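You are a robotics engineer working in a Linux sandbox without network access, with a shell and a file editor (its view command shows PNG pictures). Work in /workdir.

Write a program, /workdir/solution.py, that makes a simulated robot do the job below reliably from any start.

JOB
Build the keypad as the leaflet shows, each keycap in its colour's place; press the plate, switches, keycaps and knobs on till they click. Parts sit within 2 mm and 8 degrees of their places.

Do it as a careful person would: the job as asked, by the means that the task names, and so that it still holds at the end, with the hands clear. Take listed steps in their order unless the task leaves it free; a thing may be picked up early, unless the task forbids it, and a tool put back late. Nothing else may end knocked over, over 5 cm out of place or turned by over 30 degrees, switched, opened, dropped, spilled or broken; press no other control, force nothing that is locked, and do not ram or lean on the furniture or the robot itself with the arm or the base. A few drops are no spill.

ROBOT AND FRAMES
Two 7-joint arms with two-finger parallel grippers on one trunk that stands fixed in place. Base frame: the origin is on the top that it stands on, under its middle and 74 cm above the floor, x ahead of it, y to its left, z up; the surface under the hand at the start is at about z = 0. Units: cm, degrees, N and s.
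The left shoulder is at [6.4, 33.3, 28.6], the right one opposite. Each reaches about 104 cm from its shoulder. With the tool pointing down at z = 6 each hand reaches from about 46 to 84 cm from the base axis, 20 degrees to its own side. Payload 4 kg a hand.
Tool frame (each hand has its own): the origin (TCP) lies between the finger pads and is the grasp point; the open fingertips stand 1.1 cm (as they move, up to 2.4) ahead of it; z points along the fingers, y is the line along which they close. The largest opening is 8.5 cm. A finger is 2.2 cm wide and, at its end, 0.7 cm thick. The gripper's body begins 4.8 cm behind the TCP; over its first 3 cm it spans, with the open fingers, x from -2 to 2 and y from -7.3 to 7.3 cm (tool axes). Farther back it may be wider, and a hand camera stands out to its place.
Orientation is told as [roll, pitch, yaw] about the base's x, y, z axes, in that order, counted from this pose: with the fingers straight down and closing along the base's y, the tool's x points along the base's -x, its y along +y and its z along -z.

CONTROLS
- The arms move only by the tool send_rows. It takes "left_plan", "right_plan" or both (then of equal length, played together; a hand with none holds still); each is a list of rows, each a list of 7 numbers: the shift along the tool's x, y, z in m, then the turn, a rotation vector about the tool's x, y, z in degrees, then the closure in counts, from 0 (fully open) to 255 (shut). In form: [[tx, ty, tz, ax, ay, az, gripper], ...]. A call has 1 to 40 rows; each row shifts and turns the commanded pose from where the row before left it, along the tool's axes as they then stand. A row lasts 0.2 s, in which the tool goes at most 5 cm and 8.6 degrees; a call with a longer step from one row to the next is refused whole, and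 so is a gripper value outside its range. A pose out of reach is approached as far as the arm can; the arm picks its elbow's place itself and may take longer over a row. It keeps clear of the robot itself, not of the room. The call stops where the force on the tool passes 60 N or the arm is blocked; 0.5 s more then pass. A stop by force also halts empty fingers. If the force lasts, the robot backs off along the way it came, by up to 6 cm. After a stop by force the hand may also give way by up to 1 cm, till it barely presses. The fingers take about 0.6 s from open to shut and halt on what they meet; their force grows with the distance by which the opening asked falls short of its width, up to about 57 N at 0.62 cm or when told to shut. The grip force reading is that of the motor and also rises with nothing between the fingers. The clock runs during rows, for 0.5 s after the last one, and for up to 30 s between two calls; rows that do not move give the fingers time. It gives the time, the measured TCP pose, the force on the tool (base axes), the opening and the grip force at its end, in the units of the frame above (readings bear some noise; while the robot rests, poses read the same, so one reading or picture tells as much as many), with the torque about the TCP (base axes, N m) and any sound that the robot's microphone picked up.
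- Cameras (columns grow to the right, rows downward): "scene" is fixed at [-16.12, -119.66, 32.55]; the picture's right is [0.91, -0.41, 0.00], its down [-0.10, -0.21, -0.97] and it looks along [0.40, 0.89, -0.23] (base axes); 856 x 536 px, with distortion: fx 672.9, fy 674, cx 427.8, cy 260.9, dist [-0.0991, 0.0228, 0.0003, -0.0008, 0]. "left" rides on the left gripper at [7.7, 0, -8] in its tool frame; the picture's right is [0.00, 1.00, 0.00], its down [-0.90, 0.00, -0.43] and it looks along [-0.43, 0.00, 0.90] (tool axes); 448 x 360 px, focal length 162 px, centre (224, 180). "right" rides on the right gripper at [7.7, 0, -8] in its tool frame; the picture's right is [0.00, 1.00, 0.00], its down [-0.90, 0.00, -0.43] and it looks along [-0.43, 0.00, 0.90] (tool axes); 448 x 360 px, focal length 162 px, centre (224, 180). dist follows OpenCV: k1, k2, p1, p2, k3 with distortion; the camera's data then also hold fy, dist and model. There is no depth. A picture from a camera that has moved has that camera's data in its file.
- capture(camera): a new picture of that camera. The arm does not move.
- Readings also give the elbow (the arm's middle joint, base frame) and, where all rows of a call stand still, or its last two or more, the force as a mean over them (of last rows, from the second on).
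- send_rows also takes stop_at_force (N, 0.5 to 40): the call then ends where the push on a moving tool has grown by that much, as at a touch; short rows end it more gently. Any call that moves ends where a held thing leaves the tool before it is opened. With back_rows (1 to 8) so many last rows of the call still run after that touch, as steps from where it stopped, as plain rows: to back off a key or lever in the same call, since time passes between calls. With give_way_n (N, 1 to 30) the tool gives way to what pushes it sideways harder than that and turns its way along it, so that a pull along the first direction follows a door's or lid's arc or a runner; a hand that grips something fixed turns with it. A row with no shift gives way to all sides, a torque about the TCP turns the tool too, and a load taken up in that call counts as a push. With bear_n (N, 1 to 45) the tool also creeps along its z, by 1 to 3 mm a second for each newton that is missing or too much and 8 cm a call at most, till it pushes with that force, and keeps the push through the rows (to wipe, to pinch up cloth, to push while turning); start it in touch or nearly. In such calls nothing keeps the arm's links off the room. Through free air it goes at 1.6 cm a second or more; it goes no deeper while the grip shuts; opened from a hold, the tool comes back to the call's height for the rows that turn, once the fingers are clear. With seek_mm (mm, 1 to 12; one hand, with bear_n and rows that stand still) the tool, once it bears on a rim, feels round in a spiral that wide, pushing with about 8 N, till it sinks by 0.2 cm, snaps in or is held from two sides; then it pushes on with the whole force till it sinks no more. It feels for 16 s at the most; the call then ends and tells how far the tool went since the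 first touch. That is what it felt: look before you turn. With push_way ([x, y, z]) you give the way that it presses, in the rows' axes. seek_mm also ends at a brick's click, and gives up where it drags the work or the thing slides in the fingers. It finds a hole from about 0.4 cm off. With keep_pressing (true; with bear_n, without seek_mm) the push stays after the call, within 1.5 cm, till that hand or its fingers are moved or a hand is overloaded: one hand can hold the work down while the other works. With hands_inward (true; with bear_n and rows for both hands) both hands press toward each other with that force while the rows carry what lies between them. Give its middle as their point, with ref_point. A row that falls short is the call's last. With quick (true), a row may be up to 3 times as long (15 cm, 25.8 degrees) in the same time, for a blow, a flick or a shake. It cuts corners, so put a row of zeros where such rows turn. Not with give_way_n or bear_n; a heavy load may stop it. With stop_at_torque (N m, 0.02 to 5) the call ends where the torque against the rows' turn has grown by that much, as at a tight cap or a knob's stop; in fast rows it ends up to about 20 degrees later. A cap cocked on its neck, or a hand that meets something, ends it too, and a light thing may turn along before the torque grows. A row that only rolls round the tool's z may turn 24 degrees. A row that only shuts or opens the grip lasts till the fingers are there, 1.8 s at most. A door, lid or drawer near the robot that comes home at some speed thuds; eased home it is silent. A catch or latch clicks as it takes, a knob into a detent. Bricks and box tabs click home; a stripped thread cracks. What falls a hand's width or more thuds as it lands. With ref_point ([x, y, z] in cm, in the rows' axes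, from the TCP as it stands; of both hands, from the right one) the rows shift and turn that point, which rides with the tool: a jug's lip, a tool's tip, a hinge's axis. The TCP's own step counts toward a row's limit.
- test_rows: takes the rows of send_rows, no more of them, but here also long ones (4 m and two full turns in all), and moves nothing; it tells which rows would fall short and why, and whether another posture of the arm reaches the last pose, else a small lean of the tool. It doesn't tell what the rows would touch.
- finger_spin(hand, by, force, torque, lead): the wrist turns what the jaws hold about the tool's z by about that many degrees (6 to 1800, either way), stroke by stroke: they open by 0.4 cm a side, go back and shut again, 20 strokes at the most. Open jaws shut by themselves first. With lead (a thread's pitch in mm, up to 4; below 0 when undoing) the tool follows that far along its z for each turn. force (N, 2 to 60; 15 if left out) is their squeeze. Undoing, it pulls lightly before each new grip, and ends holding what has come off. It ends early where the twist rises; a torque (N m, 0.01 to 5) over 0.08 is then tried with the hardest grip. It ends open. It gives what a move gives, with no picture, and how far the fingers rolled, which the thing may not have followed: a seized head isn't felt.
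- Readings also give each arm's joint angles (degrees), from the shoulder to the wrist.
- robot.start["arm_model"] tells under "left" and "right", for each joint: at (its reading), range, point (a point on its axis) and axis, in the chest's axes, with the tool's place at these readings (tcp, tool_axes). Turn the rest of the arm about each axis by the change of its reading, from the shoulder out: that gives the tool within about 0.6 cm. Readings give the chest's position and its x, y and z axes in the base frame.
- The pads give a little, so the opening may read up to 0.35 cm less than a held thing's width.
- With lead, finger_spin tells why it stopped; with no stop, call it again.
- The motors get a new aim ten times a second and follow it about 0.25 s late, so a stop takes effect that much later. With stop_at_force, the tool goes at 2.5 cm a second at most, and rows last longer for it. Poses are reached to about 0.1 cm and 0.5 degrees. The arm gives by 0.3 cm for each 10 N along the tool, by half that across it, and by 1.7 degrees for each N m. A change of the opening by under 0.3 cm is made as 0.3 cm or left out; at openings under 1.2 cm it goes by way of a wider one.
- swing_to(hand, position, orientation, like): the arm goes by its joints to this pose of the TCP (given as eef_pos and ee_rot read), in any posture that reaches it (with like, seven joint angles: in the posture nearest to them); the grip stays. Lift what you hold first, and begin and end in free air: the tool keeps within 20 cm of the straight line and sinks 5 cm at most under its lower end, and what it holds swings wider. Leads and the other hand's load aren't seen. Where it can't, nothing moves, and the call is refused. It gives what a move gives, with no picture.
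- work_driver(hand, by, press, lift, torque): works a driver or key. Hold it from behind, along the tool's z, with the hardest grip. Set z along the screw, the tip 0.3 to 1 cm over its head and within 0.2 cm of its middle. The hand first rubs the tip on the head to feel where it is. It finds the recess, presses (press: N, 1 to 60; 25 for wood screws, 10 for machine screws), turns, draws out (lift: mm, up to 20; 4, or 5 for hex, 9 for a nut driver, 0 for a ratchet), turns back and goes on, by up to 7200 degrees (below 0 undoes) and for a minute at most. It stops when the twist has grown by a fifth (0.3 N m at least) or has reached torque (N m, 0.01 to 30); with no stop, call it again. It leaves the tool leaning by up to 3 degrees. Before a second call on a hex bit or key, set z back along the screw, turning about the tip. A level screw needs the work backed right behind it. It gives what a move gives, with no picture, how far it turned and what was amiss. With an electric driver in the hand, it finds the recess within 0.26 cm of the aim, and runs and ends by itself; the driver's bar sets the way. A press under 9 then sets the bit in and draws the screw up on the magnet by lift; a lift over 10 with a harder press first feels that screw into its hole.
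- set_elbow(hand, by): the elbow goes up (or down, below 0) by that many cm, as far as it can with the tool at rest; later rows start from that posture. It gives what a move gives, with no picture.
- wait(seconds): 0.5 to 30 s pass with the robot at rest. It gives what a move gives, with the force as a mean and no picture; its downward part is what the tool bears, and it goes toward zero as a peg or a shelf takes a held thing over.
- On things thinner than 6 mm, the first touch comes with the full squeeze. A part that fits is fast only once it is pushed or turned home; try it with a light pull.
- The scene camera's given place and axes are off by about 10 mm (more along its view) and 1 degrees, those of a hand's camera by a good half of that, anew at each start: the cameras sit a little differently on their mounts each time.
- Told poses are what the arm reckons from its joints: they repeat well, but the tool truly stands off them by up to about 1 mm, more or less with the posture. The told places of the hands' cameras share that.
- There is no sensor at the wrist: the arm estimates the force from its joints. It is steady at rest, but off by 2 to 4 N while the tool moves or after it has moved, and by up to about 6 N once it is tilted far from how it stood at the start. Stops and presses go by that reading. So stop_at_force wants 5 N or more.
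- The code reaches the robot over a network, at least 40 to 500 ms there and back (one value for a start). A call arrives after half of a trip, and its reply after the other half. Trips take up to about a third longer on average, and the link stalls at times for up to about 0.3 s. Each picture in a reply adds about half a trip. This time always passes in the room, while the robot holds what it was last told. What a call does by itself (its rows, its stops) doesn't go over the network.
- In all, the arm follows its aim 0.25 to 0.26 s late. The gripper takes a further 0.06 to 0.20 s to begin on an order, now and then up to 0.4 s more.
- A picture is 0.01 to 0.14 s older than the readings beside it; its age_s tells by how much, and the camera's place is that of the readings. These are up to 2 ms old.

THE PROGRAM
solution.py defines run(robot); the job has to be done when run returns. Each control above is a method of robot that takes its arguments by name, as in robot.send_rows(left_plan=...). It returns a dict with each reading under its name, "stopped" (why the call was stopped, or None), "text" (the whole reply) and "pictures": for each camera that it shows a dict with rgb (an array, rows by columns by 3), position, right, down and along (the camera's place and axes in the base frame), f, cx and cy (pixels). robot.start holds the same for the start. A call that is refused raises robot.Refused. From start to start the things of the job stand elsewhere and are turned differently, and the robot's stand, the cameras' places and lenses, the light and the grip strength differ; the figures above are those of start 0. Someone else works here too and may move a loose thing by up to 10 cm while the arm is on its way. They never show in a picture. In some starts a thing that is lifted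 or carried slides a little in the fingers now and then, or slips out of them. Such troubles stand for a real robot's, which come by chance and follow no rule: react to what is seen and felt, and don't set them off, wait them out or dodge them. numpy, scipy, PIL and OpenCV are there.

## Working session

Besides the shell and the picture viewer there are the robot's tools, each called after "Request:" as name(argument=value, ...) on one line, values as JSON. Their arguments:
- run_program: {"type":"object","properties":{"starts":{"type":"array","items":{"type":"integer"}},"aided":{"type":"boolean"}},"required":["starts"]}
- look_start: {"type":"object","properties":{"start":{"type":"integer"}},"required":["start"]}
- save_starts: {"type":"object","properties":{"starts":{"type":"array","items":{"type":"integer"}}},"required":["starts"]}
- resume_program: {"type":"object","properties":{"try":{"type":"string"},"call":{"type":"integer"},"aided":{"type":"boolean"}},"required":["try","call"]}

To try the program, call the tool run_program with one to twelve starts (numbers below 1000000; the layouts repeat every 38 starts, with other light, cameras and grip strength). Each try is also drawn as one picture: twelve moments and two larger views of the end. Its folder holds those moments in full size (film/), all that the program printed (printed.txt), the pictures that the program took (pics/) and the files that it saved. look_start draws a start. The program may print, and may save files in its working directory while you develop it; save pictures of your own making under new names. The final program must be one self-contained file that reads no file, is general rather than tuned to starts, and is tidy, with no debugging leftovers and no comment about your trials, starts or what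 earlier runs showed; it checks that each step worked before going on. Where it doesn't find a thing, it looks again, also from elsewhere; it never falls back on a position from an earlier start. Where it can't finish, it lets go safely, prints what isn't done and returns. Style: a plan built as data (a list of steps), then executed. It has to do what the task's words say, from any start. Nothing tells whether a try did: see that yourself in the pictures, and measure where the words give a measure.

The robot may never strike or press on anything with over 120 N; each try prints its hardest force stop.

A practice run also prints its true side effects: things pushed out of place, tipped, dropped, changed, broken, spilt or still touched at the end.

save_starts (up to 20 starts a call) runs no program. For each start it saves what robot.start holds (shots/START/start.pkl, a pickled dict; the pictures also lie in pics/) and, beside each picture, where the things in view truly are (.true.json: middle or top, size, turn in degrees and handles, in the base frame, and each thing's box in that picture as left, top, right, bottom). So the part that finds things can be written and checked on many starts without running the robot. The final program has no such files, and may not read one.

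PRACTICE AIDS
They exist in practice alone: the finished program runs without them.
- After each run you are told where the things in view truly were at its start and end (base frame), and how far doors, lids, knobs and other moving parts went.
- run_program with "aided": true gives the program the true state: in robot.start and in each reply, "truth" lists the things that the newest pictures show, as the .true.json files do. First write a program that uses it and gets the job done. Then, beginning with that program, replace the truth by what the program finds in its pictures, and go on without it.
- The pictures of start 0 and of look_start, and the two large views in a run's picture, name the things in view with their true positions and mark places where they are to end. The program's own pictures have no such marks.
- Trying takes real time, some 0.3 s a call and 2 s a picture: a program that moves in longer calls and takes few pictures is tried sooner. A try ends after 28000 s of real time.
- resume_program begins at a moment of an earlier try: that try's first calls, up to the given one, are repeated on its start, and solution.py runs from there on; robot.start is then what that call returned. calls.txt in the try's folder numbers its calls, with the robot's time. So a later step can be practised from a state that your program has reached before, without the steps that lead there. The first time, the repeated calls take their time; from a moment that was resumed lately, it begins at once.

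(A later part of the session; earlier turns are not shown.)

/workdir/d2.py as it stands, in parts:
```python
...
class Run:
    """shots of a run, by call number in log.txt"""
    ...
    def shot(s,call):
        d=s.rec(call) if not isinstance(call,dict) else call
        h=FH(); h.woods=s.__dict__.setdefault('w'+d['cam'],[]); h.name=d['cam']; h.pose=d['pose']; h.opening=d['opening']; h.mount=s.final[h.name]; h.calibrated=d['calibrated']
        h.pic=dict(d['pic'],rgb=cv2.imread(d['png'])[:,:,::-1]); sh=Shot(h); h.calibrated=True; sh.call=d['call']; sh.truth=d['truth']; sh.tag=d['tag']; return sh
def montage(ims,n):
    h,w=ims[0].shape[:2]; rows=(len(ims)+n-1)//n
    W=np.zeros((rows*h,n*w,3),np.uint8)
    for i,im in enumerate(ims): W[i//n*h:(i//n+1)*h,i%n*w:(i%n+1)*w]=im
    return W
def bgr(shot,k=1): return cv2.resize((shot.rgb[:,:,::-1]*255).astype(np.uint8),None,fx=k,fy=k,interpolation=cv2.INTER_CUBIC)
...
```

Request:
run_program(starts=[58,38,39,42,47,48,49,71], aided=true)

```text
start 58: the program ran to its end; ended at 530 s after 225 calls; force stops 0; side effects: none; picture: runs/034_start58/film.png
truly, at the start (base frame, cm): keypad circuit board middle [31.3, -30.4, 3.5], turned -90.0 degrees; switch plate middle [31.3, -55.6, 2.5], turned -90.0 degrees; key switch middle [11.9, -38.3, 0.7], turned 168.0 degrees; key switch middle [17.1, -46.2, 1.9], turned 135.0 degrees; key switch middle [12.4, -29.8, 0.7], turned -126.0 degrees; key switch middle [20.3, -27.2, 1.8], turned -25.0 degrees; key switch middle [22.8, -7.6, 0.9], turned 69.0 degrees; square keycap middle [34.9, -71.5, 1.6], turned 119.0 degrees; square keycap middle [22.7, -69.1, 1.6], turned -143.0 degrees; square keycap middle [31.0, -72.7, 1.6], turned -76.0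 degrees; square keycap middle [14.8, -71.3, 0.6], turned 83.0 degrees; square keycap middle [29.3, -41.9, 1.6], turned 14.0 degrees; square keycap middle [38.2, -67.0, 0.6], turned -117.0 degrees; encoder knob middle [21.1, -14.8, 1.9], turned 136.0 degrees; encoder knob middle [26.1, -73.6, 1.9], turned 98.0 degrees; address label middle [19.8, -85.5, 7.5], turned -90.0 degrees
truly, at the end (base frame, cm): keypad circuit board middle [21.7, -43.0, 3.5], turned -90.0 degrees; switch plate middle [21.7, -42.9, 2.6], turned -90.0 degrees; key switch middle [11.9, -38.3, 0.7], turned 168.0 degrees; key switch middle [17.1, -46.2, 1.9], turned 135.0 degrees; key switch middle [12.4, -29.8, 0.7], turned -126.0 degrees; key switch middle [20.3, -27.2, 1.8], turned -25.0 degrees; key switch middle [21.7, -37.7, 3.0], turned -90.0 degrees; square keycap middle [34.9, -71.5, 1.6], turned 119.0 degrees; square keycap middle [22.7, -69.1, 1.6], turned -143.0 degrees; square keycap middle [31.0, -72.7, 1.6], turned -76.0 degrees; square keycap middle [14.8, -71.3, 0.6], turned 83.0 degrees; square keycap middle [29.3, -41.9, 1.6], turned 14.0 degrees; square keycap middle [38.2, -67.0, 0.6], turned -117.0 degrees; encoder knob middle [21.1, -14.8, 1.9], turned 136.0 degrees; encoder knob middle [26.1, -73.6, 1.9], turned 98.0 degrees; address label middle [19.8, -85.5, 7.5], turned -90.0 degrees
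circuit board: the circuit board doesn't sit right
plate: the plate doesn't sit right
the keypad is built
calls 225 shots 49 sim 530 cpu 82 real 663

start 38: the program ran to its end; ended at 328 s after 139 calls; force stops 0; side effects: none; picture: runs/034_start38/film.png
truly, at the start (base frame, cm): keypad circuit board middle [31.3, -30.4, 3.5], turned -90.0 degrees; switch plate middle [31.3, -55.6, 2.5], turned -90.0 degrees; key switch middle [22.6, -8.4, 0.9], turned 20.0 degrees; key switch middle [18.9, -29.4, 1.9], turned -61.0 degrees; key switch middle [33.1, -15.6, 1.9], turned 161.0 degrees; key switch middle [26.3, -18.1, 1.9], turned -70.0 degrees; square keycap middle [16.5, -49.7, 1.6], turned -68.0 degrees; square keycap middle [14.2, -68.0, 0.9], turned 16.0 degrees; square keycap middle [27.2, -66.4, 1.6], turned -36.0 degrees; square keycap middle [28.3, -41.0, 1.6], turned 159.0 degrees; square keycap middle [16.6, -45.6, 1.6], turned 161.0 degrees; square keycap middle [16.7, -73.8, 1.6], turned 13.0 degrees; encoder knob middle [32.2, -9.3, 0.9], turned 77.0 degrees; encoder knob middle [23.9, -76.8, 1.0], turned -179.0 degrees; badge tin middle [27.0, -3.0, 0.9], turned -100.0 degrees; dice pack middle [19.0, -3.0, 0.9], turned -86.0 degrees
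truly, at the end (base frame, cm): keypad circuit board middle [25.3, -42.9, 3.0], turned -90.0 degrees; switch plate middle [31.3, -55.6, 2.5], turned -90.0 degrees; key switch middle [22.6, -8.4, 0.9], turned 20.0 degrees; key switch middle [18.9, -29.4, 1.9], turned -61.0 degrees; key switch middle [33.1, -15.6, 1.9], turned 161.0 degrees; key switch middle [26.3, -18.1, 1.9], turned -70.0 degrees; square keycap middle [16.5, -49.7, 1.6], turned -68.0 degrees; square keycap middle [14.2, -68.0, 0.9], turned 16.0 degrees; square keycap middle [27.2, -66.4, 1.6], turned -36.0 degrees; square keycap middle [28.3, -41.0, 1.6], turned 159.0 degrees; square keycap middle [16.6, -45.6, 1.6], turned 161.0 degrees; square keycap middle [16.7, -73.8, 1.6], turned 13.0 degrees; encoder knob middle [32.2, -9.3, 0.9], turned 77.0 degrees; encoder knob middle [23.9, -76.8, 1.0], turned -179.0 degrees; address label middle [19.8, -85.5, 7.5], turned -90.0 degrees; label feeder middle [24.6, -85.5, 3.8], turned -90.0 degrees
circuit board: the circuit board isn't where it should be
circuit board: no hand gets at the circuit board
circuit board: no hand gets at the circuit board
circuit board: no hand gets at the circuit board
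circuit board: no hand gets at the circuit board
circuit board: no hand gets at the circuit board
circuit board: no hand gets at the circuit board
circuit board: no hand gets at the circuit board
circuit board: no hand gets at the circuit board
circuit board: no hand gets at the circuit board
circuit board: no hand gets at the circuit board
circuit board: no hand gets at the circuit board
the circuit board can't be fitted
not done: circuit board, plate, switch at +5.2
calls 139 shots 54 sim 328 cpu 105 real 481

start 39: the program ran to its end; ended at 483 s after 242 calls; force stops 0; side effects: none; picture: runs/034_start39/film.png
truly, at the start (base frame, cm): keypad circuit board middle [31.3, -30.4, 3.5], turned -90.0 degrees; switch plate middle [31.3, -55.6, 2.5], turned -90.0 degrees; key switch middle [26.6, -40.0, 1.9], turned 83.0 degrees; key switch middle [14.3, -35.8, 0.7], turned -132.0 degrees; key switch middle [12.0, -48.8, 0.8], turned -80.0 degrees; key switch middle [29.7, -8.9, 0.7], turned 177.0 degrees; key switch middle [16.6, -33.9, 1.9], turned 6.0 degrees; key switch middle [16.4, -9.7, 0.9], turned -60.0 degrees; square keycap middle [27.8, -48.6, 1.6], turned -93.0 degrees; square keycap middle [23.1, -76.9, 0.6], turned -92.0 degrees; square keycap middle [28.7, -70.0, 1.6], turned 139.0 degrees; square keycap middle [35.1, -78.3, 0.6], turned -117.0 degrees; square keycap middle [13.5, -57.0, 0.6], turned -119.0 degrees; square keycap middle [29.7, -76.8, 0.6], turned -80.0 degrees; encoder knob middle [33.1, -9.9, 1.0], turned -1.0 degrees; encoder knob middle [21.0, -73.5, 1.9], turned -176.0 degrees
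truly, at the end (base frame, cm): keypad circuit board middle [21.7, -43.0, 3.5], turned -90.0 degrees; switch plate middle [21.7, -43.0, 2.6], turned -90.0 degrees; key switch middle [26.6, -40.0, 1.9], turned 83.0 degrees; key switch middle [14.3, -35.8, 0.7], turned -132.0 degrees; key switch middle [12.0, -48.8, 0.8], turned -80.0 degrees; key switch middle [29.7, -8.9, 0.7], turned 177.0 degrees; key switch middle [16.6, -33.9, 1.9], turned 6.0 degrees; key switch middle [21.7, -37.8, 3.0], turned 90.0 degrees; square keycap middle [27.8, -48.6, 1.6], turned -93.0 degrees; square keycap middle [23.1, -76.9, 0.6], turned -92.0 degrees; square keycap middle [28.7, -70.0, 1.6], turned 139.0 degrees; square keycap middle [35.1, -78.3, 0.6], turned -117.0 degrees; square keycap middle [13.5, -57.0, 0.6], turned -119.0 degrees; square keycap middle [29.7, -76.8, 0.6], turned -80.0 degrees; encoder knob middle [33.1, -9.9, 1.0], turned -1.0 degrees; encoder knob middle [21.0, -73.5, 1.9], turned -176.0 degrees
circuit board: the circuit board doesn't sit right
circuit board: it slips out of the fingers
plate: the plate doesn't sit right
plate: it slips out of the fingers
the keypad is built
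calls 242 shots 53 sim 483 cpu 92 real 626

start 42: the program ran to its end; ended at 460 s after 216 calls; force stops 0; side effects: none; picture: runs/034_start42/film.png
truly, at the start (base frame, cm): keypad circuit board middle [31.3, -30.4, 3.5], turned -90.0 degrees; switch plate middle [31.3, -55.6, 2.5], turned -90.0 degrees; key switch middle [21.3, -26.7, 1.9], turned 129.0 degrees; key switch middle [21.1, -8.5, 0.9], turned -163.0 degrees; key switch middle [17.2, -19.9, 1.9], turned -101.0 degrees; key switch middle [30.1, -8.1, 0.9], turned -10.0 degrees; key switch middle [26.4, -40.6, 1.9], turned 125.0 degrees; key switch middle [14.3, -32.8, 0.7], turned 144.0 degrees; square keycap middle [15.2, -47.6, 1.0], turned 1.0 degrees; square keycap middle [27.0, -76.7, 0.6], turned 130.0 degrees; square keycap middle [15.2, -74.9, 1.0], turned -164.0 degrees; square keycap middle [26.4, -51.0, 1.6], turned 151.0 degrees; square keycap middle [26.3, -34.0, 1.6], turned 75.0 degrees; square keycap middle [24.5, -66.5, 1.6], turned -69.0 degrees; encoder knob middle [34.9, -14.1, 1.9], turned -170.0 degrees; encoder knob middle [20.1, -56.7, 1.9], turned 171.0 degrees
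truly, at the end (base frame, cm): keypad circuit board middle [21.6, -43.0, 3.5], turned -90.0 degrees; switch plate middle [21.7, -43.0, 2.6], turned -90.0 degrees; key switch middle [21.3, -26.7, 1.9], turned 129.0 degrees; key switch middle [21.1, -8.5, 0.9], turned -163.0 degrees; key switch middle [17.2, -19.9, 1.9], turned -101.0 degrees; key switch middle [21.7, -37.8, 3.0], turned 0.0 degrees; key switch middle [26.4, -40.6, 1.9], turned 125.0 degrees; key switch middle [14.3, -32.8, 0.7], turned 144.0 degrees; square keycap middle [15.2, -47.6, 1.0], turned 0.0 degrees; square keycap middle [27.0, -76.7, 0.6], turned 130.0 degrees; square keycap middle [15.2, -74.9, 1.0], turned -164.0 degrees; square keycap middle [26.4, -51.0, 1.6], turned 151.0 degrees; square keycap middle [26.3, -34.0, 1.6], turned 75.0 degrees; square keycap middle [24.5, -66.5, 1.6], turned -69.0 degrees; encoder knob middle [34.9, -14.1, 1.9], turned -170.0 degrees; encoder knob middle [20.1, -56.7, 1.9], turned 171.0 degrees
circuit board: the circuit board doesn't sit right
plate: the plate doesn't sit right
the keypad is built
calls 216 shots 49 sim 460 cpu 86 real 630

start 47: the program ran to its end; ended at 436 s after 208 calls; force stops 0; side effects: none; picture: runs/034_start47/film.png
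truly, at the start (base frame, cm): keypad circuit board middle [31.3, -30.4, 3.5], turned -90.0 degrees; switch plate middle [31.3, -55.6, 2.5], turned -90.0 degrees; key switch middle [31.6, -15.8, 1.9], turned 93.0 degrees; key switch middle [17.2, -27.1, 1.9], turned 19.0 degrees; key switch middle [29.1, -13.0, 1.9], turned 95.0 degrees; key switch middle [14.6, -21.2, 0.8], turned -99.0 degrees; key switch middle [26.9, -23.7, 1.9], turned -166.0 degrees; key switch middle [17.6, -56.2, 1.9], turned -56.0 degrees; square keycap middle [28.8, -34.8, 1.6], turned 156.0 degrees; square keycap middle [27.2, -69.6, 1.6], turned -106.0 degrees; square keycap middle [16.4, -72.9, 1.6], turned 55.0 degrees; square keycap middle [27.9, -76.8, 0.6], turned -95.0 degrees; square keycap middle [31.9, -40.8, 1.6], turned -139.0 degrees; square keycap middle [30.7, -69.8, 1.6], turned 108.0 degrees; encoder knob middle [21.2, -29.7, 1.9], turned 4.0 degrees; encoder knob middle [16.4, -46.3, 1.9], turned -128.0 degrees
truly, at the end (base frame, cm): keypad circuit board middle [21.7, -43.0, 3.5], turned -90.0 degrees; switch plate middle [21.7, -43.0, 2.6], turned -90.0 degrees; key switch middle [31.6, -15.8, 1.9], turned 93.0 degrees; key switch middle [17.2, -27.1, 1.9], turned 19.0 degrees; key switch middle [21.7, -37.8, 3.0], turned 90.0 degrees; key switch middle [14.6, -21.2, 0.8], turned -99.0 degrees; key switch middle [26.9, -23.7, 1.9], turned -166.0 degrees; key switch middle [17.6, -56.2, 1.9], turned -56.0 degrees; square keycap middle [28.8, -34.8, 1.6], turned 156.0 degrees; square keycap middle [27.2, -69.6, 1.6], turned -106.0 degrees; square keycap middle [16.4, -72.9, 1.6], turned 55.0 degrees; square keycap middle [27.9, -76.8, 0.6], turned -95.0 degrees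; square keycap middle [31.9, -40.8, 1.6], turned -139.0 degrees; square keycap middle [30.7, -69.8, 1.6], turned 108.0 degrees; encoder knob middle [21.2, -29.7, 1.9], turned 4.0 degrees; encoder knob middle [16.4, -46.3, 1.9], turned -128.0 degrees
circuit board: the circuit board doesn't sit right
plate: the plate doesn't sit right
the keypad is built
calls 208 shots 49 sim 436 cpu 85 real 606

start 48: the program ran to its end; ended at 370 s after 137 calls; force stops 0; side effects: none; picture: runs/034_start48/film.png
truly, at the start (base frame, cm): keypad circuit board middle [31.3, -30.4, 3.5], turned -90.0 degrees; switch plate middle [31.3, -55.6, 2.5], turned -90.0 degrees; key switch middle [26.1, -30.4, 1.9], turned -1.0 degrees; key switch middle [22.7, -9.0, 0.7], turned -165.0 degrees; key switch middle [27.8, -22.2, 1.8], turned 10.0 degrees; key switch middle [15.9, -9.8, 0.9], turned -81.0 degrees; key switch middle [22.3, -25.3, 1.9], turned -19.0 degrees; key switch middle [27.0, -15.8, 1.9], turned -16.0 degrees; square keycap middle [17.4, -70.0, 1.6], turned 104.0 degrees; square keycap middle [23.4, -73.5, 1.6], turned -12.0 degrees; square keycap middle [14.3, -50.3, 0.9], turned 75.0 degrees; square keycap middle [28.1, -38.6, 1.6], turned 133.0 degrees; square keycap middle [30.7, -43.2, 1.6], turned 173.0 degrees; square keycap middle [16.9, -62.9, 1.6], turned 73.0 degrees; encoder knob middle [29.2, -72.7, 1.9], turned -15.0 degrees; address label middle [19.8, -85.5, 7.5], turned -90.0 degrees
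truly, at the end (base frame, cm): keypad circuit board middle [25.1, -42.6, 3.1], turned -90.0 degrees; switch plate middle [31.3, -55.6, 2.5], turned -90.0 degrees; key switch middle [26.1, -30.4, 1.9], turned -1.0 degrees; key switch middle [27.8, -22.2, 1.8], turned 10.0 degrees; key switch middle [22.3, -25.3, 1.9], turned -19.0 degrees; key switch middle [27.0, -15.8, 1.9], turned -16.0 degrees; square keycap middle [17.4, -70.0, 1.6], turned 104.0 degrees; square keycap middle [23.4, -73.5, 1.6], turned -12.0 degrees; square keycap middle [14.3, -50.3, 0.9], turned 75.0 degrees; square keycap middle [28.1, -38.6, 1.6], turned 133.0 degrees; square keycap middle [30.7, -43.2, 1.6], turned 173.0 degrees; square keycap middle [16.9, -62.9, 1.6], turned 73.0 degrees; encoder knob middle [14.2, -21.0, 1.0], turned 90.0 degrees; encoder knob middle [29.2, -72.7, 1.9], turned -15.0 degrees; address label middle [19.8, -85.5, 7.5], turned -90.0 degrees; lead plug middle [16.4, 13.6, 0.7], turned -90.0 degrees
circuit board: the circuit board isn't where it should be
circuit board: no hand gets at the circuit board
circuit board: no hand gets at the circuit board
circuit board: no hand gets at the circuit board
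circuit board: no hand gets at the circuit board
circuit board: no hand gets at the circuit board
circuit board: no hand gets at the circuit board
circuit board: no hand gets at the circuit board
circuit board: no hand gets at the circuit board
circuit board: no hand gets at the circuit board
circuit board: no hand gets at the circuit board
circuit board: no hand gets at the circuit board
the circuit board can't be fitted
not done: circuit board, plate, switch at +5.2
calls 137 shots 54 sim 370 cpu 108 real 499

start 49: the program ran to its end; ended at 435 s after 218 calls; force stops 0; side effects: none; picture: runs/034_start49/film.png
truly, at the start (base frame, cm): keypad circuit board middle [31.3, -30.4, 3.5], turned -90.0 degrees; switch plate middle [31.3, -55.6, 2.5], turned -90.0 degrees; key switch middle [21.9, -12.6, 1.9], turned 70.0 degrees; key switch middle [20.4, -24.0, 1.9], turned -132.0 degrees; key switch middle [17.5, -8.8, 0.9], turned 52.0 degrees; key switch middle [33.6, -9.8, 0.8], turned -100.0 degrees; key switch middle [14.8, -23.1, 0.9], turned 1.0 degrees; key switch middle [13.1, -41.9, 0.7], turned 98.0 degrees; square keycap middle [14.7, -76.6, 0.6], turned -133.0 degrees; square keycap middle [16.5, -68.3, 1.6], turned 35.0 degrees; square keycap middle [22.6, -76.3, 0.6], turned 57.0 degrees; square keycap middle [28.2, -49.7, 1.6], turned 92.0 degrees; square keycap middle [34.7, -74.5, 1.6], turned -43.0 degrees; square keycap middle [27.0, -76.2, 0.6], turned 70.0 degrees; encoder knob middle [27.5, -12.2, 1.9], turned 49.0 degrees; encoder knob middle [28.0, -72.3, 1.9], turned -147.0 degrees
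truly, at the end (base frame, cm): keypad circuit board middle [21.7, -43.0, 3.5], turned -90.0 degrees; switch plate middle [21.7, -43.0, 2.6], turned -90.0 degrees; key switch middle [21.9, -12.6, 1.9], turned 70.0 degrees; key switch middle [20.4, -24.0, 1.9], turned -132.0 degrees; key switch middle [21.7, -37.7, 3.0], turned -90.0 degrees; key switch middle [33.6, -9.8, 0.8], turned -100.0 degrees; key switch middle [14.8, -23.1, 0.9], turned 1.0 degrees; key switch middle [13.1, -41.9, 0.7], turned 98.0 degrees; square keycap middle [14.7, -76.6, 0.6], turned -133.0 degrees; square keycap middle [16.5, -68.3, 1.6], turned 35.0 degrees; square keycap middle [22.6, -76.3, 0.6], turned 57.0 degrees; square keycap middle [28.2, -49.7, 1.6], turned 92.0 degrees; square keycap middle [34.7, -74.5, 1.6], turned -43.0 degrees; square keycap middle [27.0, -76.2, 0.6], turned 70.0 degrees; encoder knob middle [27.5, -12.2, 1.9], turned 49.0 degrees; encoder knob middle [28.0, -72.3, 1.9], turned -147.0 degrees
circuit board: the circuit board doesn't sit right
plate: the plate doesn't sit right
the keypad is built
calls 218 shots 50 sim 435 cpu 79 real 591

start 71: the program ran to its end; ended at 452 s after 210 calls; force stops 0; side effects: none; picture: runs/034_start71/film.png
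truly, at the start (base frame, cm): keypad circuit board middle [31.3, -25.4, 3.5], turned -90.0 degrees; switch plate middle [31.3, -50.6, 2.5], turned -90.0 degrees; key switch middle [36.1, -7.6, 0.8], turned -105.0 degrees; key switch middle [30.4, -9.5, 1.9], turned -130.0 degrees; key switch middle [14.9, -3.0, 0.9], turned 135.0 degrees; key switch middle [23.1, -7.9, 1.9], turned -157.0 degrees; key switch middle [27.6, -2.8, 0.9], turned -28.0 degrees; key switch middle [22.1, -4.1, 0.9], turned -163.0 degrees; square keycap middle [15.2, -72.5, 0.6], turned -20.0 degrees; square keycap middle [23.8, -60.9, 1.6], turned 156.0 degrees; square keycap middle [24.6, -71.5, 0.9], turned -166.0 degrees; square keycap middle [28.0, -32.7, 1.6], turned -43.0 degrees; square keycap middle [27.0, -72.2, 0.6], turned 174.0 degrees; square keycap middle [24.4, -65.3, 1.6], turned -91.0 degrees; encoder knob middle [18.1, -24.3, 1.9], turned 116.0 degrees; encoder knob middle [31.5, -71.3, 1.0], turned 179.0 degrees
truly, at the end (base frame, cm): keypad circuit board middle [21.7, -38.0, 3.5], turned -90.0 degrees; switch plate middle [21.7, -38.0, 2.6], turned -90.0 degrees; key switch middle [36.1, -7.6, 0.8], turned -105.0 degrees; key switch middle [30.4, -9.5, 1.9], turned -130.0 degrees; key switch middle [23.1, -7.9, 1.9], turned -157.0 degrees; key switch middle [21.7, -32.7, 3.0], turned -180.0 degrees; key switch middle [22.1, -4.1, 0.9], turned -163.0 degrees; square keycap middle [15.2, -72.5, 0.6], turned -20.0 degrees; square keycap middle [23.8, -60.9, 1.6], turned 156.0 degrees; square keycap middle [24.6, -71.5, 0.9], turned -166.0 degrees; square keycap middle [28.0, -32.7, 1.6], turned -43.0 degrees; square keycap middle [27.0, -72.2, 0.6], turned 174.0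 degrees; square keycap middle [24.4, -65.3, 1.6], turned -91.0 degrees; encoder knob middle [18.1, -24.3, 1.9], turned 116.0 degrees; encoder knob middle [31.5, -71.3, 1.0], turned 179.0 degrees; address label middle [19.8, -80.5, 7.5], turned -90.0 degrees
circuit board: the circuit board doesn't sit right
plate: the plate doesn't sit right
the keypad is built
calls 210 shots 49 sim 452 cpu 80 real 586
```

```bash
cd /workdir && ./lgs 034_start38 'circuit board' 24 | cut -c1-220; echo; ./lgs 034_start48 'circuit board' 24 | cut -c1-220; echo;  ./lgs 034_start39 'circuit board' 100 | grep -v "mount\|insert\|advance" | cut -c1-220
```

```text
 59 162.8 fit =========== circuit board
 63 197.5 inspect = True left [31.32 -30.37 2.16] t0 y0 err [0.02 0.04 -0.04] t0 y-90.0 (5s)
 63 197.5 take left open 5.5 [31.32 -30.3 4.37] y-90 l15 s0 -> [21.71 -42.94 4.42] y-90 l15 s0 SEAT
 67 212.4 measure = [31.3 -30.35 2.18] t0 y-0 err [0.01 0.05 -0.02] t0 y-90.0 | moved [-0.01 0.02 0.02 0.12 0.1 -0.03] | match 0.99 
 69 215.6 feel = False off [0. 0.02 0. ] F [-0.7 -0.7 -0.5] w 5.53 
 71 218.2 take = opening 4.41 
 71 218.2 FAULT 0 -10.0 [0.5 0.07 0. 0. 0. 0. ]
 73 220.1 measure = [27.69 -43.02 3.83] t1 y-0 err [0.01 0.07 0.03] t0 y-90.0 | moved [-0.02 -0.05 0.08 0.46 0.77 0.05] | match 0.92 
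 73 220.1 sight_keypad = [21.7 -42.99 1.02] y0.16 match 0.91 
 79 227.9 reach = off [-0.02 -0.04 -0.05 0.08 0.08 0.21] 
 80 230.9 feel = True off [0.05 -0.02 0.76] F [-0.8 1.1 3.3] w 4.41 
 84 234.1 TROUBLE in measure the circuit board isn't where it should be match 0.10
 84 234.1 recover 
 95 248.7 inspect = True left [24.89 -42.88 1.83] t24 y-0 err [0.11 0.03 0.01] t22 y-90.0 (6s)
 95 248.7 dislodge 
 95 248.7 dislodge = False [24.89 -42.88 1.83] 
 95 248.7 TROUBLE in advance no hand gets at the circuit board 
 95 248.7 recover 
 99 256.0 inspect = True left [24.89 -42.87 1.83] t24 y-0 err [0.11 0.03 0.02] t22 y-90.0 

 59 182.6 fit =========== circuit board
 63 218.6 inspect = True left [31.36 -30.37 2.21] t2 y-0 err [0.11 0.03 0. ] t0 y-90.0 
 63 218.6 take left open 5.5 [31.44 -30.3 4.42] y-89 l15 s2 -> [21.71 -42.97 4.38] y-90 l15 s-0 SEAT
 67 233.0 measure = [31.37 -30.39 2.22] t2 y-0 err [0.11 0.01 0.02] t0 y-90.0 | moved [0.01 -0.01 0.01 0.19 -0.16 -0.01] | match 0.91 
 69 237.1 feel = False off [-0.03 0.01 -0.07] F [0.5 0.5 1.6] w 5.51 
 71 240.6 take = opening 4.39 
 71 240.6 FAULT 0 -10.0 [0.19 0.46 0. 0. 0. 0. ]
 73 242.8 measure = [27.7 -42.98 3.96] t2 y-0 err [0.07 0. 0.16] t3 y-90.0 | moved [0.04 0.01 0.13 0.37 -1.34 0.06] | match 0.91 
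 73 242.8 sight_keypad = [21.71 -42.99 1.01] y0.06 match 0.79 
 79 252.7 reach = off [0.02 -0.01 0.01 0.53 0.08 0.08] 
 80 256.3 feel = True off [0.02 -0.1 0.85] F [0.8 -0.5 1.3] w 4.39 
 83 259.6 TROUBLE in measure the circuit board isn't where it should be match 0.09
 83 259.6 recover 
 94 277.8 inspect = True left [24.58 -42.57 1.95] t28 y-0 err [0.08 0.04 0.01] t25 y-90.0 (5s)
 94 277.8 dislodge 
 94 277.8 dislodge = False [24.58 -42.57 1.95] 
 94 277.8 TROUBLE in advance no hand gets at the circuit board 
 94 277.8 recover 
 98 285.3 inspect = True left [24.58 -42.57 1.96] t28 y-0 err [0.09 0.04 0.01] t25 y-90.0 

 62 163.5 fit =========== circuit board
 66 197.8 inspect = True left [31.39 -30.37 2.21] t0 y-0 err [0.08 0.03 0.01] t0 y-90.0 
 66 197.8 take left open 5.5 [31.38 -30.3 4.42] y-90 l15 s-0 -> [21.72 -42.96 4.37] y-90 l15 s-0 SEAT
 70 209.7 measure = [31.33 -30.35 2.18] t0 y-0 err [0.02 0.05 -0.02] t0 y-90.0 | moved [-0.06 0.03 -0.03 0.23 0.04 -0.08] | match 1.00 
 72 212.7 feel = False off [-0.02 0.02 -0.07] F [0.1 2.2 0.5] w 5.51 
 74 215.2 take = opening 4.39 
 74 215.2 FAULT 2 10.0 [-0.24 0. 0. 0. 0. -1.38]
 76 217.5 measure = [27.77 -43.13 3.73] t1 y-0 err [0.07 0.05 0.13] t1 y-90.0 | moved [0.06 -0.06 -0.12 1.32 -0.1 0.07] | match 0.95 
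 76 217.5 sight_keypad = [21.73 -42.98 0.94] y0.03 match 0.98 
 82 225.0 reach = off [0.05 -0.04 -0.01 0.26 -0.13 -0.11] 
 83 228.5 feel = True off [0.01 -0.02 0.46] F [-0.3 1.9 3. ] w 4.39 
 87 231.4 measure = [21.53 -42.98 2.57] t2 y-1 err [0.01 0.05 0.07] t2 y-91.0 | moved [0.04 -0. 0.43 -1.53 -1.05 -0.13] | match 0.99 
 87 231.4 recover 
 92 236.2 inspect = True left [21.55 -42.99 2.62] t2 y-1 err [0.04 0.05 0.12] t2 y-91.0 
 92 236.2 take left open 5.5 [21.53 -42.86 4.83] y-92 l17 s-0 -> [21.73 -42.92 4.41] y-90 l15 s0 SEAT
 95 242.1 measure = [21.55 -42.98 2.58] t2 y-1 err [0.04 0.05 0.08] t2 y-91.0 | moved [0.01 0.01 -0.04 0.28 -0.05 -0.01] | match 0.99 
 97 245.2 feel = False off [-0.06 0.02 -0.03] F [-0.6 1. 1. ] w 5.51 
 99 247.4 take = opening 4.39 
 100 248.8 ! send_rows stopped in row 4 (left hand): the held thing left the tool; the commanded pose is now the measured one
 100 248.8 TROUBLE in travel it slips out of the fingers 
 100 248.8 recover 
 108 256.0 inspect = True left [26.84 -42.92 2.6 ] t4 y-1 err [0.06 0.08 0. ] t4 y-92.0 
 108 256.0 take left open 5.5 [26.9 -42.34 4.91] y-91 l16 s1 -> [21.73 -42.23 4.45] y-90 l20 s0 SEAT
 111 261.4 measure = [26.82 -42.91 2.62] t4 y-2 err [0.04 0.09 0.01] t4 y-92.0 | moved [-0.02 0.02 0.01 0.26 -0.2 -0.06] | match 0.96 
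 113 264.6 feel = False off [0.02 0.05 -0. ] F [1.4 0.3 -1.4] w 5.51 
 115 266.8 take = opening 4.39 
 117 267.8 measure = [27.71 -42.94 3.81] t1 y-0 err [0.07 0.05 0.11] t2 y-90.0 | moved [0.06 0.01 -0.01 0.2 -1.4 -0.05] | match 0.92 
 117 267.8 sight_keypad = [21.73 -42.96 0.97] y-0.00 match 0.98 
 123 277.0 feel = True off [0.04 0.01 0.26] F [0. 0.8 2. ] w 4.39 
 127 279.9 measure = [21.78 -42.97 2.25] t1 y0 err [0.09 0.03 0.05] t0 y-90.0 | moved [0.05 -0.01 0.09 0.08 0.65 0.02] | match 1.00 
 127 279.9 fit =========== plate
 131 283.6 detour = 3 
 137 297.8 inspect = True right [31.35 -55.58 2.23] t1 y-0 err [0.06 0.02 -0.01] t0 y-90.0 
 137 297.8 take right open 5.6 [31.38 -55.81 4.6 ] y90 l20 s-1 -> [21.73 -43.2 4.73] y90 l20 s0 SEAT
 141 308.5 measure = [31.31 -55.62 2.24] t0 y-0 err [0.01 -0.02 0. ] t0 y-90.0 | moved [-0.05 -0.04 0.02 0.04 -0.12 0.04] | match 1.00 
 143 311.6 feel = False off [-0.02 -0.03 -0.05] F [-0.9 -2.7 -2.6] w 5.64 
 145 313.8 take = opening 4.59 
 145 313.8 FAULT 0 -10.0 [0.07 -0.24 0. 0. 0. 0. ]
 147 315.6 measure = [27.74 -42.97 5.62] t0 y0 err [0.04 0.03 0.08] t0 y-90.0 | moved [-0.01 -0.03 -0. -0.01 -0.47 -0.07] | match 1.00 
 147 315.6 sight_keypad = [21.68 -43.03 1. ] y-0.02 match 0.98 
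 154 325.8 feel = True off [-0.01 0.01 0.74] F [-1.8 0.7 -0.2] w 4.59 
 158 329.4 measure = [21.74 -43.25 3.03] t0 y0 err [0.04 -0.05 -0.01] t0 y-90.0 | moved [-0.01 0.02 0.47 -0.01 0.56 0.04] | match 1.00 
 158 329.4 recover 
 163 333.7 inspect = True right [21.72 -43.27 3.05] t0 y0 err [0.02 -0.07 0.01] t0 y-90.0 
 163 333.7 take right open 5.6 [21.72 -43.51 5.42] y90 l20 s0 -> [21.68 -43.26 4.73] y90 l20 s0 SEAT
 166 340.0 measure = [21.74 -43.27 3.05] t0 y-0 err [0.04 -0.06 0.01] t0 y-90.0 | moved [0.01 0.01 -0. -0.14 0.03 -0.07] | match 1.00 
 168 343.5 feel = False off [-0.08 0.08 -0.06] F [-1.7 -0.9 0.7] w 5.64 
 172 348.2 take = opening 4.59 
 174 349.4 measure = [27.72 -42.97 5.58] t1 y-0 err [0.01 -0.07 0.04] t0 y-90.0 | moved [-0.01 0.03 -0.05 0.07 -0.7 -0.48] | match 1.00 
 174 349.4 sight_keypad = [21.66 -43.04 1. ] y-0.05 match 0.99 
 176 352.7 ! send_rows stopped in row 4 (right hand): the held thing left the tool; the commanded pose is now the measured one
 176 352.7 TROUBLE in reach it slips out of the fingers 
 176 352.7 recover 
 178 354.9 lay_down [21.72 -43.27 3.05]
 180 358.4 feel = False off [0.01 0.01 0.01] F [-1.9 -1.9 -1.2] w 4.46 
 187 364.8 inspect = True right [21.65 -43.03 2.53] t0 y-0 err [0.05 -0.03 -0.01] t0 y-90.0 
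 187 364.8 press_with_fingertips 
 191 374.4 feel = True off [0.03 -0.04 0.3 ] F [-1.2 -1.8 1.9] w 0.00 
 192 376.2 bear = 10 {} tip [21.69 -42.04 3.3 ] F [-1. -1.5 7.7] w 0.00 
 193 378.0 bear = 16 {} tip [21.71 -42.04 3.26] F [-0.8 -1.3 16.9] w 0.00 
 194 379.7 bear = 21 {} tip [21.71 -42.04 3.25] F [-0.8 -1.1 20.5] w 0.00 
 195 381.5 bear = 26 {} tip [21.71 -42.04 3.24] F [-0.6 -1. 26.3] w 0.00 
 196 383.2 bear = 32 {} tip [21.71 -42.04 3.23] F [-0.6 -1. 30.2] w 0.00 
 197 385.0 ! send_rows heard: snap
 197 385.0 bear = 38 {} tip [21.73 -42.05 3.14] F [0. -1.1 38.2] w 0.00 
 198 386.8 bear = 12.733333333333334 {} tip [21.72 -42.06 3.17] F [-0.5 -1.6 13.5] w 0.00 
 199 388.6 bear = 4.5 {} tip [21.72 -42.03 3.2 ] F [-0.8 -2. 3.6] w 0.00 
 200 390.0 fit =========== switch at +5.2
 207 404.2 inspect = True right [16.42 -9.75 0.92] t0 y29 err [0.02 -0.05 0.02] t0 y-60.0 
 207 404.2 take left open 2.6 [16.48 -9.85 3.13] y119 l10 s0 -> [21.67 -37.66 5.18] y-90 l10 s0 SEAT
 214 432.7 measure = [16.49 -9.7 0.92] t1 y122 err [0.09 -0. 0.02] t0 y-60.0 | moved [0.07 0.04 -0. -1.4 -0.41 2.33] | gains [3.3 1.7] 
 216 436.9 feel = False off [-0.02 0.01 0.02] F [0.3 0.1 0.9] w 2.64 
 218 439.6 take = opening 1.55 
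 218 439.6 route = carry top 12 max 12 
 222 449.7 measure = [26.2 -37.84 6.46] t1 y-90 err [0. 0.16 -0.14] t2 y91.0 | moved [0.03 -0.03 -0.12 0.72 0.69 0.42] | gains [2.8 0.8] 
 222 449.7 sight_keypad = [21.75 -42.97 1. ] y0.03 match 0.95 
```

```bash
cd /workdir && sed -n '/^@dataclass(eq=False)\nclass Part/,$p' src/50_bench.py | head -5; awk '/^class Part/{p=1} p' src/50_bench.py
```

```text
class Part:
    """A part of the keypad, or with no kind a lump that wasn't recognised."""
    kind: object
    colour: str
    pose: np.ndarray
    failures: list = field(default_factory=list)        # the tool's poses in grasps that came to nothing
    presses: int = 0                                    # how often it was pressed in its seat without a click

    @property
    def place(self):
        return self.pose[:3, 3]

    @property
    def long(self):
        return bool(self.kind) and self.kind.long

    @property
    def tilt(self):
        return angle(self.pose[:3, 2], Z)

    def solids(self, slack=0.0):
        if self.kind:
            return self.kind.solids(self.pose, slack)
        return [Box(self.pose, (-0.9, -0.9, -1), (0.9, 0.9, 0.6), 0.9)]


def alike(a, b):
    return (a.kind, a.colour) == (b.kind, b.colour)


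def best_shots(shots, point, room, count):
    """The nearest pictures that show a point and what is round it, from different sides."""
    round_it = point + np.vstack([np.eye(3), -np.eye(3)[:2]]) * 0.8
    ways = {shot: shot.camera[:3, 3] - point for shot in shots
            if shot.sees(round_it).all() and not room.hides(shot.camera[:3, 3], round_it[2:3], 0.3).any()}
    chosen = []
    while ways and len(chosen) < count:
        shot = min(ways, key=lambda s: np.linalg.norm(ways[s]) * (1 + sum(
            np.exp(-(angle(ways[s], other.camera[:3, 3] - point) / 20) ** 2) for other in chosen)))
        chosen.append(shot)
        del ways[shot]
    return chosen


def main_hue(shots, place):
    """The hue of which the pictures show the most round a place, or None if they show little of any."""
    points = place + skin((-0.5, -0.5, 0), (0.5, 0.5, 0.3), 0.25)
    shares = np.mean([sample(shot.tints, shot.project(points)).mean(0)[-len(HUES):] for shot in shots], 0)
    return list(HUES)[shares.argmax()] if shares.max() > 0.2 else None


def recognise(options, place, shots, room, tries, likely=None):
    """The part that the pictures show at a place, of the kinds and colours that it may have, or None."""
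    fits = [(search(kind, colour, shots, place, room, tries)[0], kind, colour) for kind, colour in options if shots]
    parts = [(fit.score + 0.3 * (kind is likely), Part(kind, colour, fit.pose))
             for fit, kind, colour in fits if fit.convincing]
    return max(parts, key=lambda rated: rated[0])[1] if parts else None


def around(frame, low, high, top, far=150):
    """Four boxes round a rectangle."""
    return [Box(frame, (*a, 0), (*b, top)) for a, b in (
        ((-far, -far), (low[0], far)), ((high[0], -far), (far, far)),
        ((-far, -far), (far, low[1])), ((-far, high[1]), (far, far)))]


class Bench:
    """What is known of the things on the bench."""

    LYING = 3.0         # no small part that lies about is taller
    FOOT = 4.75         # the radius of an arm's foot

    def __init__(self, shoulders):
        self.top = Box(np.eye(4), (-100, -150, -10), (100, 150, 0))
        self.shoulders = shoulders
        self.others = [Box(np.eye(4), (x, -150, 0), (100, 150, top)) for x, top in ((-100, 21), (45, 60))]
        self.kit = self.keypad = None   # keypad is the pose of the case
        self.astray = False             # whether the keypad has been missed there
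        self.board, self.fixtures, self.clutter = [], [], []
        self.feet = []                  # the frame at the leaflet's foot, or the outermost places that it may have
        self.loose = []                 # the parts that lie about
        self.fitted = []                # the parts of the keypad, with their poses in its frame

    def stand(self, more=0.0):
        """The robot's fixed parts, taken so much wider; not so the arms' feet, which fingertips may come close to."""
        wide = Hand.LINK + more
        columns = [Box(pose(shoulder * (1, 1, 0)), (-radius, -radius, low), (radius, radius, high), radius)
                   for shoulder in self.shoulders
                   for radius, low, high in ((self.FOOT, 0, 2.5), (wide, 2.5, shoulder[2] + 3 + wide / 2))]
        return columns + [Box(np.eye(4), (-13, -6.5 - more, 0), (7.5 + more, 6.5 + more, 13 + more)),
                          rod(12 * Z, 80 * Z - 16 * X, 2.5 + more)]

    def leaflet(self, slack=0.0):
        """The wedge on which the leaflet stands."""
        half = LEAFLET_WIDTH / 2 + slack
        return [box for foot in self.feet for box in (
            Box(foot @ pose(R=turn(Y, LEAFLET_LEAN)), (-slack, -half, 0), (10, half, LEAFLET_SLOPE + slack)),
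            Box(foot, (10, -half, 0), (20, half, 15)))]

    def set_kit(self):
        """Puts the kit's board under the keypad."""
        self.kit = pose(self.keypad[:3, 3] * (1, 1, 0), turn(Z, heading(self.keypad[:3, 0])))
        self.board, self.fixtures = [Box(self.kit, *BOARD)], [Box(self.kit, *box) for box in FIXTURES]

    def lay_out(self, poses):
        """Takes the poses of the long parts. What stands round the kit stays unknown."""
        self.keypad = poses[CASE.name]
        self.set_kit()
        self.fitted = [Part(CASE, None, np.eye(4))]
        self.loose = [Part(kind, None, poses[kind.name]) for kind in (CIRCUIT_BOARD, PLATE)]
        self.feet = [self.kit @ pose((BOARD[1][0] - 0.2, y, 0)) for y in (-7.5, 7.5)]
        self.others = [Box(self.kit, (Carving.HIGH[0], -150, 0), (100, 150, 60)), *around(self.kit, *BOARD, CLUTTER)]

    def follow_keypad(self, T):
        """Takes a new pose of the keypad. If that lies beyond its stops, the board has slid with all that is on it."""
        self.keypad, old = pose(np.r_[T[:2, 3], CASE.level], turn(Z, heading(T[:3, 0]))), self.kit
        if np.linalg.norm((T - old)[:2, 3]) > 0.6:
            self.set_kit()
            for part in self.loose:
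                if part.place[2] > BOARD[1][2] + 0.3:
                    part.pose = self.kit @ inverse(old) @ part.pose

    def carve(self, shots, hidden):
        parts = self.built() + [part for part in self.loose if part.long]
        grey = [solid for part in parts if part.kind in (CASE, PLATE) for solid in part.solids()]
        green = [solid for part in parts if part.kind is CIRCUIT_BOARD for solid in part.solids()]
        small = [solid for part in parts if not part.long for solid in part.solids()]
        return Carving(self.kit, shots, self.fixtures + grey, green, hidden + small)

    def map_out(self, shots):
        """Finds the leaflet and what else stands round the kit. Gives the frame at the leaflet's foot, or None."""
        foot = self.carve(shots, []).leaflet_foot()
        if foot is not None:
            self.feet = [foot]
            self.clutter = [self.carve(shots, self.leaflet(0.3)).clutter()]
            self.others[1:] = self.clutter + around(self.kit, Carving.LOW, Carving.HIGH, CLUTTER)
        return foot

    def take_stock(self, shots):
        """Adds the small parts that the pictures show and that aren't known yet."""
        room, stand, leaflet = self.blinds(), Room(self.stand()), Room(self.leaflet())
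        self.loose = [part for part in self.loose if part.kind or not best_shots(shots, part.place, room, 1)]
        for place, shares in self.carve(shots, leaflet.things).lumps():
            if stand.gap(place) < 0.6 or room.gap(place) < -0.2 or self.nearest(place) < 1.2:
                continue
            colour = max(HUES, key=shares.get)
            options = [(KEYCAP, colour)] if shares[colour] > 0.3 else []
            if shares[colour] < 0.6 or colour == "red":
                options += [(SWITCH, None), (KNOB, None)]
            part = recognise(options, place - 0.2 * Z, best_shots(shots, place, room, 4), room, 3)
            if part and self.nearest(part.place) > 1.4 and room.gap(apply(part.pose, part.kind.points)) < 0.45:
                self.loose.append(part)
            elif self.nearest(place) > 2.2 and min(leaflet.gap(place), stand.gap(place)) > 1.3:
                self.loose.append(Part(None, colour if shares[colour] > 0.3 else None, pose(place)))

    def nearest(self, place):
        """How far the nearest known small part lies from a place."""
        return min((np.linalg.norm((part.place - place)[:2]) for part in self.loose if not part.long),
                   default=np.inf)

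    def topmost(self):
        """The last long part of the keypad."""
        return [part for part in self.fitted if part.long][-1]

    def built(self):
        return [Part(part.kind, part.colour, self.keypad @ part.pose) for part in self.fitted]

    def ground(self, sunk=0.0):
        return [Box(shifted(box.pose, -sunk * Z), -box.half, box.half) for box in [self.top] + self.board]

    def things(self, without=None, slack=0.0):
        """All that rises from the bench and the kit's board."""
        return (self.stand(Hand.BERTH + 1.5 * slack) + self.others + self.fixtures + self.leaflet(0.3)
                + [solid for part in self.built() for solid in part.solids()]
                + [solid for part in self.loose if part is not without for solid in part.solids(slack)])

    def blinds(self, without=None):
        """What is known to hide a part."""
        parts = [part for part in self.built() + self.loose if part.kind and part is not without]
        return Room(self.ground() + self.stand() + self.fixtures + self.leaflet()
                    + [solid for part in parts for solid in part.solids()])

    def blankets(self, without=None):
        """Covers over all that may lie about and over the keypad, for the hands to travel above."""
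        covers = [Box(np.eye(4), (-100, -150, 0), (100, 150, self.LYING))]
        if self.fitted:
            top = max(part.place[2] + part.kind.points[:, 2].max() for part in self.fitted)
            covers.append(Box(self.keypad, (-2.4, -10.9, 0), (2.4, 10.9, top)))
        for part in self.loose:
            if part.kind and not part.long and part is not without:
                points = apply(part.pose, part.kind.points)
                if points[:, 2].max() > self.LYING:
                    covers.append(Box(np.eye(4), points.min(0) * (1, 1, 0) - 0.3, points.max(0) + (0.3, 0.3, 0)))
        return covers

    def settled(self, kind, T):
        """A pose found in pictures, set right on the bench or the kit's board where it lies on one of them."""
        if angle(T[:3, 2], Z) < 7 and min(abs(T[2, 3] + kind.low - level) for level in (0, BOARD[1][2])) < 0.3:
            T = pose(T[:3, 3], turn(Z, heading(T[:3, 0])))
        gaps = apply(T, kind.points)[:, 2].min() - np.array([0, BOARD[1][2]])
        gap = gaps[np.abs(gaps).argmin()]
        return shifted(T, -gap * Z) if abs(gap) < 0.3 else T

    def spots(self, without):
        """The freest places on the kit's board, for laying a part down."""
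        places = level_grid(self.kit, np.add(BOARD[0][:2], 2.5), np.subtract(BOARD[1][:2], 2.5), BOARD[1][2])
        places = places[::2, ::2].reshape(-1, 3)
        others = Room(self.things(without))
        free = np.minimum(others.distance(places + 0.4 * Z, 4.0), others.distance(places + 5 * Z, 8.0) / 2)
        spots = []
        while free.max() > 2.0 and len(spots) < 14:
            spots.append(places[free.argmax()])
            free[np.linalg.norm(places - spots[-1], axis=1) < 4] = 0
        return spots
```

```bash
cd /workdir && cat > t70.py <<'EOF'
from d2 import *
ims=[]
for n,c in (('034_start38',95),('034_start48',94)):
    r=Run(n); sh=r.shot(c); ims.append(bgr(sh,1.5))
cv2.imwrite('tmp/a.png',montage(ims,2))
EOF
./py t70.py
```

```text
(no output)
```

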